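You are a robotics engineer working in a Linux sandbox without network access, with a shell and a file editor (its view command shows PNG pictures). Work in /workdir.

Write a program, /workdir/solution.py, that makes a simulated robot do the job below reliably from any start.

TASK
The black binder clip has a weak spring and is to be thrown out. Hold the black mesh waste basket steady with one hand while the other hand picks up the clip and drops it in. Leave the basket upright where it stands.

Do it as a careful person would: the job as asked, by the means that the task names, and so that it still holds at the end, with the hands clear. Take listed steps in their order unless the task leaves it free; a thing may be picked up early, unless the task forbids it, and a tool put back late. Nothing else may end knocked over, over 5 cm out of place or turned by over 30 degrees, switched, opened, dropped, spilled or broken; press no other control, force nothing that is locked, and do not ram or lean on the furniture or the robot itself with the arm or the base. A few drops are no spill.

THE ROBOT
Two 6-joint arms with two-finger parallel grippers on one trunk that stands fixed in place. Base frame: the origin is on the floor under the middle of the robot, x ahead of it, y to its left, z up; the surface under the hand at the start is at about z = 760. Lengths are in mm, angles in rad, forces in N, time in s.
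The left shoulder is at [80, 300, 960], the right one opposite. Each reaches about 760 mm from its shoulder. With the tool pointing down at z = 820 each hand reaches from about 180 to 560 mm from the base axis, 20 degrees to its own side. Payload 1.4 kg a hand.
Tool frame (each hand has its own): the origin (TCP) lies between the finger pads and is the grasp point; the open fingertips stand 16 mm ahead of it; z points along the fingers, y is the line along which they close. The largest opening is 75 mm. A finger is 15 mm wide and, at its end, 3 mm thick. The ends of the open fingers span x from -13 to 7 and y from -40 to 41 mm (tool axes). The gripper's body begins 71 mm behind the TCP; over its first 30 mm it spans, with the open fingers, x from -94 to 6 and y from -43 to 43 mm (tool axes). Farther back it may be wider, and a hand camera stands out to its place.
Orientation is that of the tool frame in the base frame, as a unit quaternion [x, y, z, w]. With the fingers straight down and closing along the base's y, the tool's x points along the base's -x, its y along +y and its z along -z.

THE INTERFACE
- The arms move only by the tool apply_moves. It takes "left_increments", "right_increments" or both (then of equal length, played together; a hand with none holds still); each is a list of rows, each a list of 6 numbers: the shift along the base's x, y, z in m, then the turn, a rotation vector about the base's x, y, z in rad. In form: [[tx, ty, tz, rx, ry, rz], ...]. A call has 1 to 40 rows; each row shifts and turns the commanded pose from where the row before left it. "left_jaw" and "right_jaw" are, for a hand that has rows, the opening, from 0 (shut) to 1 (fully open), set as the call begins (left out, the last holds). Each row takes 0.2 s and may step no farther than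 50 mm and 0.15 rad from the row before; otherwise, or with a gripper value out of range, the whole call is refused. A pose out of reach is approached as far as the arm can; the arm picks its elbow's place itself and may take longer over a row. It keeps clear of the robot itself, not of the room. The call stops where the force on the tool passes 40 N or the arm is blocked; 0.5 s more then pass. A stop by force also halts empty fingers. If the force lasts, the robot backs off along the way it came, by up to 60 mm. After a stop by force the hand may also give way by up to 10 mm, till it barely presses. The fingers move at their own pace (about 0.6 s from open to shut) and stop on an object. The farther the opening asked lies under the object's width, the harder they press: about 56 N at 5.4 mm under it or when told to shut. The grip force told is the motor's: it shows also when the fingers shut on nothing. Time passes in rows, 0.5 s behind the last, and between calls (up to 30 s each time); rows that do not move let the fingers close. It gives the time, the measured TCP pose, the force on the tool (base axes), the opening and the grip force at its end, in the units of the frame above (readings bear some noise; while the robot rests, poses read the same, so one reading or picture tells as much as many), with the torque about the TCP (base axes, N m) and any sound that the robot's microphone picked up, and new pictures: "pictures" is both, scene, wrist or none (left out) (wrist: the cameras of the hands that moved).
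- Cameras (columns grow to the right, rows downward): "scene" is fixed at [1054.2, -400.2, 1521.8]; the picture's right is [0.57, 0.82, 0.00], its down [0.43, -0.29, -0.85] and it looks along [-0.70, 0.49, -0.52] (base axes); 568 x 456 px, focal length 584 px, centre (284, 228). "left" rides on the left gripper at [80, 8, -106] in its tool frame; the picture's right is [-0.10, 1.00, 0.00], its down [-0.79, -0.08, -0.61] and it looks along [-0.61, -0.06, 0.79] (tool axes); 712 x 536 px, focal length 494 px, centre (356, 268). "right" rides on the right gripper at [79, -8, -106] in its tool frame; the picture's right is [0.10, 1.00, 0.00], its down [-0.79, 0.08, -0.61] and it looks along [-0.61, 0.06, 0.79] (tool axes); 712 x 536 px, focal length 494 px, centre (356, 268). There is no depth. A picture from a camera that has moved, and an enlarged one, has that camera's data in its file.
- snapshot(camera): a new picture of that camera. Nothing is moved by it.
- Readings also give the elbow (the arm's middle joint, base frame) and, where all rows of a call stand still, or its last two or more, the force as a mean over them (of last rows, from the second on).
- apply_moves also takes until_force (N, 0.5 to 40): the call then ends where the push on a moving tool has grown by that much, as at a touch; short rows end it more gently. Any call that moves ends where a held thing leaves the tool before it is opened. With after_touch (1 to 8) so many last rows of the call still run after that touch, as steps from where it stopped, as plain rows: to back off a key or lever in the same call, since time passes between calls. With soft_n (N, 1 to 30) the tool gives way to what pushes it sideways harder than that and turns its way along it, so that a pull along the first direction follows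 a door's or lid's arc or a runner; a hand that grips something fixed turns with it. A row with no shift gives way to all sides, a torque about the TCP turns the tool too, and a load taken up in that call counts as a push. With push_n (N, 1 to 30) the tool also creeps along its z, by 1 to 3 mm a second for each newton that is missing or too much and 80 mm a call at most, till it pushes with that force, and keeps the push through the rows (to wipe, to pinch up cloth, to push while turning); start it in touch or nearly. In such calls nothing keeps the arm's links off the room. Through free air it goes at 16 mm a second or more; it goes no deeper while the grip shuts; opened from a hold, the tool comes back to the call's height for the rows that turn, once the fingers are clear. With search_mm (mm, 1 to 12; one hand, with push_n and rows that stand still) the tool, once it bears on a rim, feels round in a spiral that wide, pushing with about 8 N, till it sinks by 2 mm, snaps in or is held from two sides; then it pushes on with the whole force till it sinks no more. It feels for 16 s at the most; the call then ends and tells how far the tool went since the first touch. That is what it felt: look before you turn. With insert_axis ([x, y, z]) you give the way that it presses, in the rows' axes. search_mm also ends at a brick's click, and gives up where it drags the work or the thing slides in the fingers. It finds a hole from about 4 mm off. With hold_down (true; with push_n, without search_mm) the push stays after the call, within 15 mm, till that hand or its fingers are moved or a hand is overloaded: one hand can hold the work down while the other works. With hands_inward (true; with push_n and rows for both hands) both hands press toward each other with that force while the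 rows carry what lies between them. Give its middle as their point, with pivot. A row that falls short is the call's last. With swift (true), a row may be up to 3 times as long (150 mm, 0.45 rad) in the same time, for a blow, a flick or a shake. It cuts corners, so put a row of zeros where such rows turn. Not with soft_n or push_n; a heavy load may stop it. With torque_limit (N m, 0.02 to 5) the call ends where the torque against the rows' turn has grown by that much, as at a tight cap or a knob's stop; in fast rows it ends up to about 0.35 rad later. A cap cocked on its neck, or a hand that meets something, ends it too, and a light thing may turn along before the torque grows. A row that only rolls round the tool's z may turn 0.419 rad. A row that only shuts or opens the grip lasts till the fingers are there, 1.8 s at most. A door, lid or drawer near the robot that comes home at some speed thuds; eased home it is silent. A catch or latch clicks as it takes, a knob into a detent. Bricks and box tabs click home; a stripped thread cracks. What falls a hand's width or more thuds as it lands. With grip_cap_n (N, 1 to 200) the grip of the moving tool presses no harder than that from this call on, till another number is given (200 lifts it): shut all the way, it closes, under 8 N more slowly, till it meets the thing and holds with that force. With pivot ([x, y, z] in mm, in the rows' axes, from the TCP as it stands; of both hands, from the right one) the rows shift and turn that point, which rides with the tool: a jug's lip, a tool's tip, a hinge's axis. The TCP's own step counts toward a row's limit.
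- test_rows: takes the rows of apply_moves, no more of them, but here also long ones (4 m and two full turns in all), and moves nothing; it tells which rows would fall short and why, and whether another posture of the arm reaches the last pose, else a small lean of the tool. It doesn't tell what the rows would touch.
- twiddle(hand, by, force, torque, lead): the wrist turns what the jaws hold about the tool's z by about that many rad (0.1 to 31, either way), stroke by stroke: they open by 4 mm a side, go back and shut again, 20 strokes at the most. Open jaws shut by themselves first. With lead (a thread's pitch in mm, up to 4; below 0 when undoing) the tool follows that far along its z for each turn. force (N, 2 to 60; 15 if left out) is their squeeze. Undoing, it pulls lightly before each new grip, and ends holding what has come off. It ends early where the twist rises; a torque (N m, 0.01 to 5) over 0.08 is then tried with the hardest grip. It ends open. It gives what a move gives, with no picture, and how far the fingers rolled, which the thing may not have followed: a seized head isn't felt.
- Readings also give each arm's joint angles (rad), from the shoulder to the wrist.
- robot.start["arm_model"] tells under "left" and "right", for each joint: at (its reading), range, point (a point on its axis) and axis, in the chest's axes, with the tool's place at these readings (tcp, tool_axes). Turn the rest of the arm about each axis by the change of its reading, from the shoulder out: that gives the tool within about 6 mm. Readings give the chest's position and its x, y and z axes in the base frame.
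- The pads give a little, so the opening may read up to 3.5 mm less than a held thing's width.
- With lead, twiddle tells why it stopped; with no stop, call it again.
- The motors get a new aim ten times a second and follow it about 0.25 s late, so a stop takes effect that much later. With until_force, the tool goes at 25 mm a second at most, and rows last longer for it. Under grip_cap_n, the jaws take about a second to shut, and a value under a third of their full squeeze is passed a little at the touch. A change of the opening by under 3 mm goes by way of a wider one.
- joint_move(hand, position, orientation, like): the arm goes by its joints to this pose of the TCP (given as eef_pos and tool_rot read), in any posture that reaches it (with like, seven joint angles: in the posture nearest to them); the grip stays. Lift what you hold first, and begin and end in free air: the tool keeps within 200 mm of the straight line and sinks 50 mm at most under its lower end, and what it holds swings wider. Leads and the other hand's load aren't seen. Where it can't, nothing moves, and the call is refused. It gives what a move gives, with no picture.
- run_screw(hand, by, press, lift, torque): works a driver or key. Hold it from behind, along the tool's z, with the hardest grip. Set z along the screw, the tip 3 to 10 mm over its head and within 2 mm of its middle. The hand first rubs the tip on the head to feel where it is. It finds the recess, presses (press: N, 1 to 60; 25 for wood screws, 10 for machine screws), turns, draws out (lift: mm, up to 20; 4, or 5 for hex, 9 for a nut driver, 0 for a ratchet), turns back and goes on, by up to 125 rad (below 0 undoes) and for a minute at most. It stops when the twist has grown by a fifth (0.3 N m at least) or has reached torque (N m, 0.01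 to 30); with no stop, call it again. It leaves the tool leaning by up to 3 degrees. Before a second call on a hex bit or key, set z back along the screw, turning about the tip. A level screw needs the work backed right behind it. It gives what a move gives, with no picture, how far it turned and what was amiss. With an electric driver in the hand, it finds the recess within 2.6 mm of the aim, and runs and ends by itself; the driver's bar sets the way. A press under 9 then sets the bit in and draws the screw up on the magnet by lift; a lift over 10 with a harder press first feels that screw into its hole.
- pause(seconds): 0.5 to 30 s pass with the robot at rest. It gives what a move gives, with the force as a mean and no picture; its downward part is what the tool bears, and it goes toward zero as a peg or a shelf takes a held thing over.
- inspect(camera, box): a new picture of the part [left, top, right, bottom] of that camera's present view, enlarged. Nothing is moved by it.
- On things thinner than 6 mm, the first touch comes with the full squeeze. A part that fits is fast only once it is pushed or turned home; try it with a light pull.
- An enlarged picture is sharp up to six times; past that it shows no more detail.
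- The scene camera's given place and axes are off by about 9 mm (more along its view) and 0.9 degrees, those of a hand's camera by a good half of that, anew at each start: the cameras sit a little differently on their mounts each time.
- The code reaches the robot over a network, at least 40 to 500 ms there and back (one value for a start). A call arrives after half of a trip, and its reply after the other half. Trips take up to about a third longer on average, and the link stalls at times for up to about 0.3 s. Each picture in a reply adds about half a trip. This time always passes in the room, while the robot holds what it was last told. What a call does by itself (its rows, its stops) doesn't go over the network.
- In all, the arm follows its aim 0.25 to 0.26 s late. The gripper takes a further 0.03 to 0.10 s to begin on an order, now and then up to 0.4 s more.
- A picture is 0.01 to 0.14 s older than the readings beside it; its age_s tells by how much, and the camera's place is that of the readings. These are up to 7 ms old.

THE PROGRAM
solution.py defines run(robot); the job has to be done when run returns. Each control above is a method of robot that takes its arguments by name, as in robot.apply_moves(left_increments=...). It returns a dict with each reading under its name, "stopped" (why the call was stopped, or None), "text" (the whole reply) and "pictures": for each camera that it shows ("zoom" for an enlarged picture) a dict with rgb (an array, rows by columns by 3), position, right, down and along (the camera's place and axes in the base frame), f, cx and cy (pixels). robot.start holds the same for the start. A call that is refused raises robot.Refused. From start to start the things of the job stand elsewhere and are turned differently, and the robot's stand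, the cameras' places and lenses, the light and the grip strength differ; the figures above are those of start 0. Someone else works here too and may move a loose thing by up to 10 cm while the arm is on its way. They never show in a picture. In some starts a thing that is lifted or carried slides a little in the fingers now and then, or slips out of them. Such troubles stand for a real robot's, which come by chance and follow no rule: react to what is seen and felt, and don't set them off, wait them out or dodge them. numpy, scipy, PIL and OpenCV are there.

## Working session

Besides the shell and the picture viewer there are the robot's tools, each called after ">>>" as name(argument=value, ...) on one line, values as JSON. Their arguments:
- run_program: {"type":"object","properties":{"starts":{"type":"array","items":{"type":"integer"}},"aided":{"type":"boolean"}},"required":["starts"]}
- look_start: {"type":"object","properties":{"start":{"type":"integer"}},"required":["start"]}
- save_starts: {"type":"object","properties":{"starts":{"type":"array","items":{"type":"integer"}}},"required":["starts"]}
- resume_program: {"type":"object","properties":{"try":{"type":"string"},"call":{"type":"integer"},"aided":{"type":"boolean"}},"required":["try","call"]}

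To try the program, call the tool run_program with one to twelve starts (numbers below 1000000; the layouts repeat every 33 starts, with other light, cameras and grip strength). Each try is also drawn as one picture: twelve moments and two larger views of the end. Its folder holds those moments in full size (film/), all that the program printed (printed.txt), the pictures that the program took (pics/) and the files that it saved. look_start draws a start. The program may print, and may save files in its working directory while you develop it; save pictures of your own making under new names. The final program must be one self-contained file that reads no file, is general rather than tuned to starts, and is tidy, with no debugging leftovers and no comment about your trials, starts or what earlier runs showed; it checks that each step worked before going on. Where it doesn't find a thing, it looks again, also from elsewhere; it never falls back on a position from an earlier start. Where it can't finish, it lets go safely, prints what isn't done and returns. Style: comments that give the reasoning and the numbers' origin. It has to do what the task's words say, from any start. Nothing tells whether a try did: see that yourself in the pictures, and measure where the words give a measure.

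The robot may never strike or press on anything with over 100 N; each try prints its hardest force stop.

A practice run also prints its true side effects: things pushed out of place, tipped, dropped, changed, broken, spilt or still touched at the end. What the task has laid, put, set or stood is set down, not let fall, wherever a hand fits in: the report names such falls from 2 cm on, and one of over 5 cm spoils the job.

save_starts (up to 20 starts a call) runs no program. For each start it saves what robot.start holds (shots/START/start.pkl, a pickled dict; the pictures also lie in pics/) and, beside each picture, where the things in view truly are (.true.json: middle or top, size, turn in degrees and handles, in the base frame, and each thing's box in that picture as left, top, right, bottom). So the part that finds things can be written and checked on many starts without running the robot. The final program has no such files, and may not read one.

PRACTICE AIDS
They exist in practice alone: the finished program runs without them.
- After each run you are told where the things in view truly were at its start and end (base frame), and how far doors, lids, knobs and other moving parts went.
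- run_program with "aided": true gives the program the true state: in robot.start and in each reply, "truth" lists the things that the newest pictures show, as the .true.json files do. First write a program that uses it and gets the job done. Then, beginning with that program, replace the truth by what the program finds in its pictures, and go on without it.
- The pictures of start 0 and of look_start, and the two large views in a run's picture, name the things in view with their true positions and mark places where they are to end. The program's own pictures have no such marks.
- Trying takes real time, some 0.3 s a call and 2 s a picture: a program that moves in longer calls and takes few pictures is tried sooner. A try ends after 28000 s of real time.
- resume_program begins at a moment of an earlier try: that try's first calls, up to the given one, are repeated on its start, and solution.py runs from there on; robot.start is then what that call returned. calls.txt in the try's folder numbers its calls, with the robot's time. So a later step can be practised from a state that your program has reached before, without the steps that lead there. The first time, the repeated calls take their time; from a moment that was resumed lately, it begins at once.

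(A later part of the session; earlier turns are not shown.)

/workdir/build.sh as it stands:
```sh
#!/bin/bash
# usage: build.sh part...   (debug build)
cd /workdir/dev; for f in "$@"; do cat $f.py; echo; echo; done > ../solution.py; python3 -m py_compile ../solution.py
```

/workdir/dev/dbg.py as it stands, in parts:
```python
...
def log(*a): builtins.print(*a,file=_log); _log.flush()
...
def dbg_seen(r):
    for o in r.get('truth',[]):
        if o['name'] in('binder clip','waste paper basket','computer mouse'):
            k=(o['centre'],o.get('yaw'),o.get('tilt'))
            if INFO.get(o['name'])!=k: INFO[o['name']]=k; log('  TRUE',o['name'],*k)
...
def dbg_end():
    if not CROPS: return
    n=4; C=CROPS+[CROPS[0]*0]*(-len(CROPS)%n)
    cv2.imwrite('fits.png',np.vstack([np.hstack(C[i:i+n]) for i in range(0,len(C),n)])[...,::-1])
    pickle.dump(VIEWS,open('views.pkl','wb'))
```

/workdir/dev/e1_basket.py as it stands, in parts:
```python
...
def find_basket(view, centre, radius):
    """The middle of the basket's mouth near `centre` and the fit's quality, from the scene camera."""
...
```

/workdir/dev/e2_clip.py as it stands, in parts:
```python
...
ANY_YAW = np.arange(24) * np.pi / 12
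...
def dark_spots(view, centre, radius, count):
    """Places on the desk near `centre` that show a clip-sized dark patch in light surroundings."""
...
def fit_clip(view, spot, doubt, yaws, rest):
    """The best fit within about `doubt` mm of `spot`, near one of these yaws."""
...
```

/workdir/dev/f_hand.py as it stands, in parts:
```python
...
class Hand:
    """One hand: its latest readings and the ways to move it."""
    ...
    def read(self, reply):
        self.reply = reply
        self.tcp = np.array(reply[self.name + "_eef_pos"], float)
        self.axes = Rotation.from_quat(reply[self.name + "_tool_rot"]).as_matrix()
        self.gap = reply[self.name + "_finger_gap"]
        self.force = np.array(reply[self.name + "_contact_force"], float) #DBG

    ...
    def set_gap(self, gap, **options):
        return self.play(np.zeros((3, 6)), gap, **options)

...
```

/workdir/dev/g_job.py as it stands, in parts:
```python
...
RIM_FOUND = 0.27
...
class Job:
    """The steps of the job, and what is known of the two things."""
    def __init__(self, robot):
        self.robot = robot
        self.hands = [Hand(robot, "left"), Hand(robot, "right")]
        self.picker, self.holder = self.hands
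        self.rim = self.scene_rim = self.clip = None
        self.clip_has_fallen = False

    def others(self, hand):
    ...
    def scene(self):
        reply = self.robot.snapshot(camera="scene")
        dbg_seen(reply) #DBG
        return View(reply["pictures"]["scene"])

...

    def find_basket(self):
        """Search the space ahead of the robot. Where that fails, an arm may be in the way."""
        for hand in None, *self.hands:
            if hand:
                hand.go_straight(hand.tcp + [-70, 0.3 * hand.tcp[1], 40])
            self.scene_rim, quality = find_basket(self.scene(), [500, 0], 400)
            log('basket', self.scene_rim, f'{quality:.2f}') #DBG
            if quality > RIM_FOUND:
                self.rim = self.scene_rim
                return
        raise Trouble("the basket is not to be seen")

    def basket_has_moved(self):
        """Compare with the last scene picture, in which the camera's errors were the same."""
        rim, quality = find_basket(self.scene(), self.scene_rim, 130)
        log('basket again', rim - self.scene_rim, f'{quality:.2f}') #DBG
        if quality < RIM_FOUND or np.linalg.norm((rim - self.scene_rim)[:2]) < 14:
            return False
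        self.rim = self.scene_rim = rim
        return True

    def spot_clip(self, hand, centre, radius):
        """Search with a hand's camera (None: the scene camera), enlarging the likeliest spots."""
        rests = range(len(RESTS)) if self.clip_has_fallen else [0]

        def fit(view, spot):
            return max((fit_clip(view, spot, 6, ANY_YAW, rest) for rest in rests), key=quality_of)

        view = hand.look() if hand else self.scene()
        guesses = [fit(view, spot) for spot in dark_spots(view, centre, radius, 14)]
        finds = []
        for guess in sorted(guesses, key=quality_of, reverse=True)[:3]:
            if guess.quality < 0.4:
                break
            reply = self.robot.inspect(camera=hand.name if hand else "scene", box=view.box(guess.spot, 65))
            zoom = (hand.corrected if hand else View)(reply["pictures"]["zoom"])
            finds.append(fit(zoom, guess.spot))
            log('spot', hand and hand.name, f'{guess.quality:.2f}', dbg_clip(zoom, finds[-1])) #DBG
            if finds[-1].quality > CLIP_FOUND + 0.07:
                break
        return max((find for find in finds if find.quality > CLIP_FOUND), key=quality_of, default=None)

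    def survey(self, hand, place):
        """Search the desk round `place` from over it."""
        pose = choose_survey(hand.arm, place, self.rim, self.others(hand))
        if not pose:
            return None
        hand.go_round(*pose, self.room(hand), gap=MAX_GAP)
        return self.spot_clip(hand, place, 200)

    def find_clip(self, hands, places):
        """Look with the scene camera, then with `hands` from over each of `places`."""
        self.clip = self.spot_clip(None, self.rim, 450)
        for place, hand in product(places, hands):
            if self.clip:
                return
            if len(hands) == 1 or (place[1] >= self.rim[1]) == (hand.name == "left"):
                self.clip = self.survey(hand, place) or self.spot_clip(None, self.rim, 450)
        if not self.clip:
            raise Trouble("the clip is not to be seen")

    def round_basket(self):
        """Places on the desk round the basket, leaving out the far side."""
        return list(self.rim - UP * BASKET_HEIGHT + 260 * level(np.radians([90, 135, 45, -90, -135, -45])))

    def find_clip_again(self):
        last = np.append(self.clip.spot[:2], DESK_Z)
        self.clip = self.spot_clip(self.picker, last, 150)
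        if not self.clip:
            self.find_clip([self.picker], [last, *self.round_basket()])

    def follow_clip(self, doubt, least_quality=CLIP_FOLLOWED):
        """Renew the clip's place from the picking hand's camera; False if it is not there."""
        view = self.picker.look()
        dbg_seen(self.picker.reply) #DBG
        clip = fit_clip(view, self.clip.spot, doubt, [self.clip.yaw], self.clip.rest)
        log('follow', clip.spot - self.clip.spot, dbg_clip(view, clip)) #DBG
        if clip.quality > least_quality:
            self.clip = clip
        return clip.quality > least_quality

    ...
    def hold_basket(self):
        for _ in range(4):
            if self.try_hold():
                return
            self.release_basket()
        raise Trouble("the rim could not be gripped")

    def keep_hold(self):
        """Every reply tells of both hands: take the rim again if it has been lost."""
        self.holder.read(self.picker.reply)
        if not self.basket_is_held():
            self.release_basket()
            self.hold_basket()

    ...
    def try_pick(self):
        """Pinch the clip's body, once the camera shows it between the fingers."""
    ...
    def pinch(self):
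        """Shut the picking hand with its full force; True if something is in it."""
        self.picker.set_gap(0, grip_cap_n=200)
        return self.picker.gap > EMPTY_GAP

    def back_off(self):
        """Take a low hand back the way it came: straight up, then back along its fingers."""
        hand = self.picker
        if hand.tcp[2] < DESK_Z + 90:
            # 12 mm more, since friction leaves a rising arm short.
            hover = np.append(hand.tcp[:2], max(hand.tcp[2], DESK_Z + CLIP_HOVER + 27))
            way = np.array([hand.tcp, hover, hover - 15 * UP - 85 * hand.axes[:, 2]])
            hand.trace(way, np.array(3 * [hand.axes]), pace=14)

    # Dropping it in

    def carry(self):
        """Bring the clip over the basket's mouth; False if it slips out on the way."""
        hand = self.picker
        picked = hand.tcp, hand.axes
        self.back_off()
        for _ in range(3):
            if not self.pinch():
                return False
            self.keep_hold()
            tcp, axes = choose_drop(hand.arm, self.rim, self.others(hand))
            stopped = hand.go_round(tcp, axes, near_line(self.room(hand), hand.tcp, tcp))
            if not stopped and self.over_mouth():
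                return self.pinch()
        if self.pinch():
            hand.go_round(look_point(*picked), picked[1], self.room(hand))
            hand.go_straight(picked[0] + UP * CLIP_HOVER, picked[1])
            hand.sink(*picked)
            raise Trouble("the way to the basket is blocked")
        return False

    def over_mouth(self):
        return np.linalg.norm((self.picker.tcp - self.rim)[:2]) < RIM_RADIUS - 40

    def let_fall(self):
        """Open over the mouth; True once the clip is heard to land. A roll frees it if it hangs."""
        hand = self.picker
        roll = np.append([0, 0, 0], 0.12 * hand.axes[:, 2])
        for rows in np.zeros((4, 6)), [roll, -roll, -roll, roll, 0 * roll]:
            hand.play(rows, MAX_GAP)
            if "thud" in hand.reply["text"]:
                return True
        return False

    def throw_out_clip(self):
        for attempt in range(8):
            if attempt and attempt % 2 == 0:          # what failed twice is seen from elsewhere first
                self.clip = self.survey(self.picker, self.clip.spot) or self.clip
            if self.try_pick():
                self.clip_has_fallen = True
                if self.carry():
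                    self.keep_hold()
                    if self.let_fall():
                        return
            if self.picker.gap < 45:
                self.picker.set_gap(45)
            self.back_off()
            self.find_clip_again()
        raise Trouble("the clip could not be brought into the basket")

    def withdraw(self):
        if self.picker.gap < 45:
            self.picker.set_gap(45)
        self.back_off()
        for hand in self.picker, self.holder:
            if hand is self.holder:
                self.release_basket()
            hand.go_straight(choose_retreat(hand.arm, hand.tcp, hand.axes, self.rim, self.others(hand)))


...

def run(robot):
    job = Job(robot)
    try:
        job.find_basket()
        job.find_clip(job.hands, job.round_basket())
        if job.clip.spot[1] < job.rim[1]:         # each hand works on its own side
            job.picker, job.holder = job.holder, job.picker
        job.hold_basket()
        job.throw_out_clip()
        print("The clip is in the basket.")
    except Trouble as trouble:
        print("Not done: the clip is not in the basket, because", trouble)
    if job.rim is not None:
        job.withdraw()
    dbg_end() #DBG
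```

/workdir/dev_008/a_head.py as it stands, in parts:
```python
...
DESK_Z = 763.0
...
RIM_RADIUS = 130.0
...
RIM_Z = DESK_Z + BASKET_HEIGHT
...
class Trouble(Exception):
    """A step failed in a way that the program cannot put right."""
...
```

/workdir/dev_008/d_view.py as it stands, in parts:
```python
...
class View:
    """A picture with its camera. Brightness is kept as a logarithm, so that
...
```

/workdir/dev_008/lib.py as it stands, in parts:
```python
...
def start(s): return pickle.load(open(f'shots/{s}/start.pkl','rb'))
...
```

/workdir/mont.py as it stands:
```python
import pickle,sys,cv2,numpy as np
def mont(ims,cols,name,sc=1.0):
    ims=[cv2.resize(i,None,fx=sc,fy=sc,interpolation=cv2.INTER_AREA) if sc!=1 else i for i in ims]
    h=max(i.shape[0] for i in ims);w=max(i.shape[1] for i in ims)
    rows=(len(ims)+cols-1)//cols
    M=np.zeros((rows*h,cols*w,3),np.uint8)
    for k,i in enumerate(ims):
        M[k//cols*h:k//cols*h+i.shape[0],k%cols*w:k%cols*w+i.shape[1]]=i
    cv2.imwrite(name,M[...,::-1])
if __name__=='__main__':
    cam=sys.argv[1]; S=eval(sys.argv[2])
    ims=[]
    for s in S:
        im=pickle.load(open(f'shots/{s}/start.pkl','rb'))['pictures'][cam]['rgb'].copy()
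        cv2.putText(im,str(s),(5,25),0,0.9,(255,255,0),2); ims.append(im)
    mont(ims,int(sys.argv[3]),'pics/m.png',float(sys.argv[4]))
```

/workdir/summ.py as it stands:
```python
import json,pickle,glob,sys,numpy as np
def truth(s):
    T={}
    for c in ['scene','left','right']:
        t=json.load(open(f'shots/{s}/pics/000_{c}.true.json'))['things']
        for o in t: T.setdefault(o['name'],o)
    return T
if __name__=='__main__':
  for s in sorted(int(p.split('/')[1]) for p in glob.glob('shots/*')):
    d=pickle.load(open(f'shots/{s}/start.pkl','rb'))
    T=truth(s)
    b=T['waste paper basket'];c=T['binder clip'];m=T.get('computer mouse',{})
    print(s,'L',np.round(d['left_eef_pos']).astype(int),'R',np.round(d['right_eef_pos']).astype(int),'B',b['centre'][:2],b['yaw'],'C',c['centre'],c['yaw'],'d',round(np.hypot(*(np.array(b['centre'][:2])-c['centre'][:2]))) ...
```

```bash
cd /workdir && ls shots | wc -l && cat > dev/t23.py <<'EOF'
exec(open('dev/lib.py').read())
from multiprocessing import Pool
cv2.setNumThreads(1)
def one(s):
    T=truth(s); st=start(s); v=View(st['pictures']['scene'])
    tr=np.array(T['waste paper basket']['centre'][:2]+[RIM_Z])
    r,q=find_basket(v,[500,0],400)
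    c=np.array(T['binder clip']['centre'][:2]+[DESK_Z]) if 'binder clip' in T else None
    G=sorted((fit_clip(v,p,6,ANY_YAW,0) for p in dark_spots(v,r,450,14)),key=lambda c:-c.quality)
    rank=[k for k,g in enumerate(G) if c is not None and np.linalg.norm((g.spot-c)[:2])<50]
    return s,r-tr,q,(rank[0] if rank else -1),(G[rank[0]].quality if rank else 0),max([g.quality for k,g in enumerate(G) if k not in rank] or [0]),(G[rank[0]].spot-c if rank else np.zeros(3))
with Pool(2) as P:
    R=P.map(one,[int(x) for x in sys.argv[1:]] or range(1000,1080))
pickle.dump(R,open('dev/t23.pkl','wb'))
for s,e,q,rk,cq,fq,ce in R:
    if q<0.45 or np.linalg.norm(e[:2])>25 or rk!=0 or cq<0.6 or fq>0.5: print(s,e,f'{q:.2f} | clip rank {rk} q {cq:.2f} false {fq:.2f}',ce)
print('rim err sd',np.std([r[1] for r in R],0),'q pct',np.percentile([r[2]*100 for r in R],[0,5,25,50]))
EOF
time OMP_NUM_THREADS=1 python3 dev/t23.py
```

```text
113
1000 [-21.7   3.3 -16.2] 0.55 | clip rank 0 q 0.83 false 0.68 [-36.5  -3.3  -0.6]
1001 [-11.9 -12.3  -1.5] 0.64 | clip rank 0 q 0.74 false 0.65 [-22.9 -28.4   0.5]
1002 [  8.6  13.9 -22.9] 0.51 | clip rank 0 q 0.79 false 0.67 [ 8.5 35.8  1. ]
1003 [-3.1 -8.2 -7.2] 0.61 | clip rank 0 q 0.79 false 0.72 [-14.6   5.4  -0.5]
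1004 [-1.6  2.9 12.2] 0.53 | clip rank 0 q 0.81 false 0.65 [-8.6  9.9 -0.5]
1005 [  2.7  16.6 -25.8] 0.48 | clip rank 0 q 0.76 false 0.69 [27.7 36.5 -1. ]
1006 [-13.1  -6.6 -11.6] 0.52 | clip rank 0 q 0.73 false 0.66 [-15.3 -16.8  -0.5]
1007 [-4.5  3.8  0.5] 0.61 | clip rank 0 q 0.84 false 0.70 [-13.1  17.   -0.5]
1008 [  0.6   2.6 -10.4] 0.61 | clip rank 0 q 0.82 false 0.71 [24.   7.1  1.9]
1009 [18.6  6.6 20.1] 0.59 | clip rank 0 q 0.77 false 0.60 [10.8 38.9  0.3]
1010 [ -6.6  15.  -11.8] 0.52 | clip rank 0 q 0.79 false 0.61 [-13.7   3.7  -0.2]
1011 [-3.4  5.8  2. ] 0.48 | clip rank 0 q 0.76 false 0.71 [-14.2  17.2  -1.1]
1012 [-15.3 -27.   -9.1] 0.62 | clip rank 0 q 0.78 false 0.59 [-13.6 -40.3  -0.6]
1013 [-10.2   5.2  -8.1] 0.53 | clip rank 0 q 0.77 false 0.66 [-14.5  20.   -1.5]
1014 [-3.9  7.8 13.9] 0.57 | clip rank 0 q 0.80 false 0.68 [-20.3  17.8   0.2]
1015 [-2.   0.7 -7.6] 0.63 | clip rank 0 q 0.84 false 0.74 [16.3 14.1  0.7]
1016 [-20.4  -0.   -3.8] 0.58 | clip rank 0 q 0.82 false 0.61 [-14.7 -12.2  -1.9]
1017 [-11.3  18.4 -17.6] 0.64 | clip rank 0 q 0.82 false 0.68 [ 0.4 16.5  0.5]
1018 [-12.4  -7.9 -14.1] 0.47 | clip rank 0 q 0.80 false 0.62 [9.6 5.2 1.4]
1019 [-22.2  13.  -25.2] 0.54 | clip rank 0 q 0.76 false 0.56 [-16.3   5.   -1.9]
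1020 [ -7.7   2.1 -12.6] 0.49 | clip rank 0 q 0.78 false 0.68 [13.4 16.  -0.5]
1021 [ -2.1 -10.7   2.1] 0.63 | clip rank 0 q 0.80 false 0.68 [-9.3  0.1  0.1]
1022 [-4.4 -3.6 -7.3] 0.49 | clip rank 0 q 0.77 false 0.70 [-10.9   8.5  -0.6]
1023 [ 9.8 -7.8 -9.5] 0.55 | clip rank 0 q 0.83 false 0.68 [26.6 10.8  1. ]
1024 [-8.9  2.9 -8.4] 0.59 | clip rank 0 q 0.76 false 0.63 [-15.9  10.9   0.2]
1025 [ 3.7  5.7 12.2] 0.55 | clip rank 0 q 0.82 false 0.62 [12.1 15.6 -0.1]
1026 [ 8.6  0.8 14. ] 0.55 | clip rank 0 q 0.74 false 0.64 [  7.2 -20.3  -0.2]
1027 [ 5.3 13.  -8.1] 0.53 | clip rank 0 q 0.81 false 0.67 [ 8.3 25.7  0.7]
1028 [ 9.  11.5 -7.5] 0.65 | clip rank 0 q 0.71 false 0.59 [ 7.   1.8 -0.3]
1029 [ -1.1 -14.4 -21.2] 0.57 | clip rank 0 q 0.76 false 0.55 [ -4.9 -24.3   0.3]
1030 [-6.5 -8.5 -0. ] 0.59 | clip rank 0 q 0.81 false 0.67 [-6.1  3.2 -0.4]
1031 [ -0.3   3.5 -14.9] 0.56 | clip rank 0 q 0.76 false 0.62 [-5.7  6.4 -0.1]
1032 [ 17.5 -16.  -10.4] 0.55 | clip rank 0 q 0.78 false 0.69 [  6.8 -14.8  -0.8]
1033 [-23.2  18.   -7.3] 0.54 | clip rank 0 q 0.76 false 0.60 [-27.4   9.7   1.6]
1034 [-5.1 -2.8 -6.2] 0.52 | clip rank 0 q 0.81 false 0.59 [-12.3  -6.6   0.5]
1035 [-14.    1.9  -7.3] 0.58 | clip rank 0 q 0.75 false 0.58 [-20.7  16.7   0.5]
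1036 [-25.6 -11.   -0.1] 0.47 | clip rank 0 q 0.78 false 0.63 [-34.   -4.4  -0. ]
1037 [ -7.5   0.3 -13.9] 0.66 | clip rank -1 q 0.00 false 0.62 [0. 0. 0.]
1038 [-5.3  4.9  6.8] 0.63 | clip rank 0 q 0.86 false 0.58 [ 0.3 13.5  1.6]
1039 [ -1.9  10.4 -10.7] 0.55 | clip rank 0 q 0.70 false 0.58 [-6.7 -3.8  1.3]
1040 [ -6.3  17.4 -10.1] 0.51 | clip rank 0 q 0.76 false 0.66 [-29.5  24.9  -1.4]
1041 [-6.  -3.1 -3.3] 0.51 | clip rank 0 q 0.83 false 0.65 [14.   3.7  0.8]
1042 [  6.7 -13.   -1. ] 0.51 | clip rank 0 q 0.79 false 0.68 [-4.2  1.8 -0.4]
1043 [ -8.1  15.  -20.7] 0.47 | clip rank 0 q 0.76 false 0.56 [-3.4  2.1  1.4]
1044 [ 8.3  1.4 -5.1] 0.63 | clip rank 0 q 0.80 false 0.60 [ 2.8 13.9 -0.8]
1045 [ -3.7   8.5 -18.5] 0.51 | clip rank 0 q 0.75 false 0.59 [-16.8   6.7  -1.4]
1046 [-2.7 -1.3 -5.6] 0.60 | clip rank 0 q 0.77 false 0.74 [-9.3  8.  -1.6]
1047 [-7.5 -5.4 -5.4] 0.61 | clip rank 0 q 0.81 false 0.67 [-16.2  12.9  -0.7]
1048 [-6.3 -2.4 -7. ] 0.62 | clip rank 0 q 0.74 false 0.57 [12.4 -0.3  3. ]
1049 [4.8 7.7 1.5] 0.65 | clip rank 0 q 0.79 false 0.65 [14.3 -4.2 -1. ]
1050 [17.8  1.5 -9.3] 0.52 | clip rank 0 q 0.81 false 0.72 [30.2 18.7 -1.6]
1051 [ -1.2 -13.3   7. ] 0.59 | clip rank 0 q 0.77 false 0.65 [ 9.3 -7.9 -1. ]
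1052 [-17.9  -4.  -15.7] 0.63 | clip rank 0 q 0.64 false 0.62 [-39.3  -4.5  -1.3]
1053 [-20.3  -8.6 -11.7] 0.51 | clip rank 0 q 0.77 false 0.63 [ -2.6 -12.8   1.6]
1054 [-2.5 -3.1 -4.1] 0.46 | clip rank 0 q 0.76 false 0.71 [-9.5  9.6 -1.6]
1055 [17.9  7.3  3.4] 0.57 | clip rank 0 q 0.82 false 0.59 [ 7.3 17.6 -1. ]
1056 [5.7 1.7 0.7] 0.68 | clip rank 0 q 0.73 false 0.58 [16.6 14.3 -0.4]
1057 [0.1 1.9 1.3] 0.68 | clip rank 0 q 0.77 false 0.58 [-5.2 10.3 -0.4]
1058 [  7.5   6.3 -10.7] 0.49 | clip rank 0 q 0.79 false 0.67 [23.5 24.   0.5]
1059 [10.8 -7.4  1.3] 0.56 | clip rank 0 q 0.76 false 0.65 [  7.6 -26.6   0.6]
1060 [ 6.  -1.9 -8.4] 0.57 | clip rank 0 q 0.73 false 0.69 [-0.7 21.9  3.7]
1061 [ -8.3 -11.1  -0.6] 0.56 | clip rank 0 q 0.78 false 0.67 [-18.3 -19.9  -1.4]
1062 [ 6.7 -8.1 12.5] 0.58 | clip rank 0 q 0.78 false 0.72 [-3.6 -2.7 -0.2]
1063 [ -1.7 -10.6 -22. ] 0.59 | clip rank 0 q 0.83 false 0.65 [ 8.1 15.2  0.9]
1064 [19.4 -7.5 -0.6] 0.66 | clip rank 0 q 0.82 false 0.64 [ 9.9 -0.5 -1.1]
1065 [ 11.9 -10.4  -1.9] 0.57 | clip rank 0 q 0.77 false 0.57 [  0.4 -13.9   0.9]
1066 [22.9 11.6 -9.5] 0.65 | clip rank 0 q 0.76 false 0.55 [12.3 -5.7  1. ]
1067 [ 9.8  4.1 -0.4] 0.63 | clip rank 0 q 0.74 false 0.63 [ 3.  -4.2 -0.8]
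1068 [ 5.9 -8.  -7.2] 0.56 | clip rank 0 q 0.75 false 0.70 [-1.1 11.7 -0.4]
1069 [0.5 7.2 2. ] 0.58 | clip rank 0 q 0.77 false 0.65 [-10.   20.5   0.8]
1070 [ 15.9   9.2 -12.9] 0.52 | clip rank 0 q 0.75 false 0.68 [21.3 25.1  1. ]
1071 [-6.3 10.9  2.5] 0.54 | clip rank 1 q 0.68 false 0.69 [ 8.5 19.4 -0.6]
1072 [11.8 11.2  8.6] 0.60 | clip rank 0 q 0.77 false 0.55 [ 0.6  9.2 -0.5]
1073 [  5.9   5.8 -13.8] 0.56 | clip rank 0 q 0.83 false 0.73 [-7.  26.8 -0.7]
1074 [-1.3  7.5 -6.9] 0.54 | clip rank 0 q 0.76 false 0.59 [20.  14.5  1. ]
1075 [-0.7  0.9 -9.1] 0.58 | clip rank 0 q 0.81 false 0.69 [-18.5  19.4  -0.7]
1076 [-0.  -0.7 -6.8] 0.60 | clip rank 0 q 0.77 false 0.70 [-7.4 -6.9 -0.2]
1077 [-12.5  18.4  -9.2] 0.61 | clip rank 1 q 0.73 false 0.74 [-20.8  22.6  -0.6]
1078 [  4.6 -11.6   8.4] 0.54 | clip rank 0 q 0.78 false 0.64 [ -4.2 -29.6   0.6]
1079 [-3.7 -2.4 13.8] 0.49 | clip rank 0 q 0.79 false 0.64 [-25.6  16.5   0.2]
rim err sd [10.6  9.4  9.6] q pct [46.3 48.3 52.3 56.5]
real	3m24.191s
user	6m36.797s
sys	0m3.286s
```

```bash
cd /workdir && cp -r dev dev_013 && python3 - <<'EOF'
p='dev/g_job.py'; s=open(p).read()
def rep(a,b):
    global s
    assert s.count(a)==1,(s.count(a),a)
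    s=s.replace(a,b)
rep('''                self.rim = self.scene_rim
                return
''','''                self.rim = np.append(self.scene_rim[:2], RIM_Z)
                return
''')
rep(s[s.index("    def basket_has_moved"):s.index("    def spot_clip")],'''    def basket_has_moved(self):
        """Compare with the last scene picture, in which the camera's errors were the same.

        The basket stays on the desk, so a change in height is the fit's own
        doubt along the line of sight. Without it, fits agree within 4 mm.
        """
        view = self.scene()
        rim, quality = find_basket(view, self.scene_rim, 130)
        shift, sight = rim - self.scene_rim, rim - view.position
        shift -= sight * shift[2] / sight[2]
        log('basket again', shift, f'{quality:.2f}') #DBG
        if quality < RIM_FOUND or np.linalg.norm(shift) < 12:
            return False
        self.rim, self.scene_rim = self.rim + shift, self.scene_rim + shift
        return True

''')
rep(s[s.index("    def find_clip(self"):s.index("    def round_basket")],'''    def find_clip(self, hands, places):
        """Look with the scene camera, then with `hands` from over each of `places`."""
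        clip = self.spot_clip(None, self.rim, 450)
        for place, hand in product(places, hands):
            if clip:
                break
            if len(hands) == 1 or (place[1] >= self.rim[1]) == (hand.name == "left"):
                clip = self.survey(hand, place) or self.spot_clip(None, self.rim, 450)
        return clip

''')
rep(s[s.index("    def find_clip_again"):s.index("    def follow_clip")],'''    def find_clip_again(self, last):
        """Search for a clip that has been moved or has slipped, beginning under `last`."""
        last = np.append(last[:2], DESK_Z)
        return (self.spot_clip(self.picker, last, 150)
                or self.find_clip([self.picker], [last, *self.round_basket()]))

''')
rep('''            if not stopped and self.over_mouth():
''','''            if not stopped and self.off_mouth() < -40:
''')
rep(s[s.index("    def over_mouth"):s.index("    def let_fall")],'''    def off_mouth(self):
        """How far the picking hand is outside the rim, seen from above."""
        return np.linalg.norm((self.picker.tcp - self.rim)[:2]) - RIM_RADIUS

''')
rep(s[s.index("    def throw_out_clip"):s.index("    def withdraw")],'''    def throw_out_clip(self):
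        for attempt in range(8):
            if attempt and attempt % 2 == 0:          # what failed twice is seen from elsewhere first
                self.clip = self.survey(self.picker, self.clip.spot) or self.clip
            last, left_at_mouth = self.clip.spot, False
            if self.try_pick():
                self.clip_has_fallen = True
                if self.carry() and self.let_fall():
                    return
                last, left_at_mouth = self.picker.tcp, self.off_mouth() < 0
            self.back_off_empty()
            self.clip = self.find_clip_again(last)
            if not self.clip and left_at_mouth:       # it fell over the mouth and is not on the desk
                return
            if not self.clip:
                raise Trouble("the clip is not to be seen")
        raise Trouble("the clip could not be brought into the basket")

''')
rep('''        if self.picker.gap < 45:
            self.picker.set_gap(45)
        self.back_off()
        for hand in self.picker, self.holder:''','''        self.back_off_empty()
        for hand in self.picker, self.holder:''')
rep('''    # Dropping it in
''','''    def back_off_empty(self):
        """45 mm frees the clip's 32 mm body without sweeping what lies beside it."""
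        if self.picker.gap < 45:
            self.picker.set_gap(45)
        self.back_off()

    # Dropping it in
''')
rep('''            if not stopped and self.off_mouth() < -40:
                return self.pinch()
''','''            if not stopped and self.off_mouth() < -40:
                self.keep_hold()
                return self.pinch()
''')
rep(s[s.index("def run(robot):"):],'''def run(robot):
    job = Job(robot)
    try:
        job.find_things()
        job.hold_basket()
        job.throw_out_clip()
        print("The clip is in the basket.")
    except (Trouble, robot.Refused) as trouble:
        print("Not done: the clip is not in the basket, because", trouble)
    try:
        job.withdraw()
    except (Trouble, robot.Refused) as trouble:
        print("Not done: the hands are not clear, because", trouble)
    dbg_end() #DBG
''')
rep('''    def find_basket(self):
''','''    def find_things(self):
        self.find_basket()
        self.clip = self.find_clip(self.hands, self.round_basket())
        if not self.clip:
            raise Trouble("the clip is not to be seen")
        if self.clip.spot[1] < self.rim[1]:           # each hand works on its own side
            self.picker, self.holder = self.holder, self.picker

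    def find_basket(self):
''')
rep('''    def withdraw(self):
''','''    def withdraw(self):
        """Let go and leave both hands in free air."""
        if self.rim is None:
            return
''')
open(p,'w').write(s)
EOF
cat > dev/x_slip.py <<'EOF'
# TEST ONLY: lets the clip go once on the way, to try the recovery.
_play=Hand.play; _carry=Job.carry; SL={'armed':False,'done':False}
def carry(self):
    SL['armed']=not SL['done']; return _carry(self)
def play(self,rows,gap=None,**o):
    rows=np.array(rows,float)
    if SL['armed'] and len(rows)>12 and gap is None and self.gap>3 and self.name=='left' and self.tcp[2]>DESK_Z+60:
        SL['armed']=False; SL['done']=True
        u=(int(abs(self.robot.start['left_eef_pos'][0]*10+self.robot.start['pictures']['scene']['position'][0]*10))%97)/97
        k=1+int(u*(len(rows)-5)); log('TEST SLIP at row',k,'of',len(rows))
        _play(self,rows[:k],None,**o); _play(self,rows[k:k+2],self.gap+6,**o); _play(self,np.zeros((2,6)),0,pictures='scene'); dbg_seen(self.reply)
        return 'slip'
    return _play(self,rows,gap,**o)
Hand.play=play; Job.carry=carry
EOF
./build.sh a_head dbg b_arm c_poses d_view e1_basket e2_clip f_hand g_job x_slip && echo ok
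```

```text
ok
```

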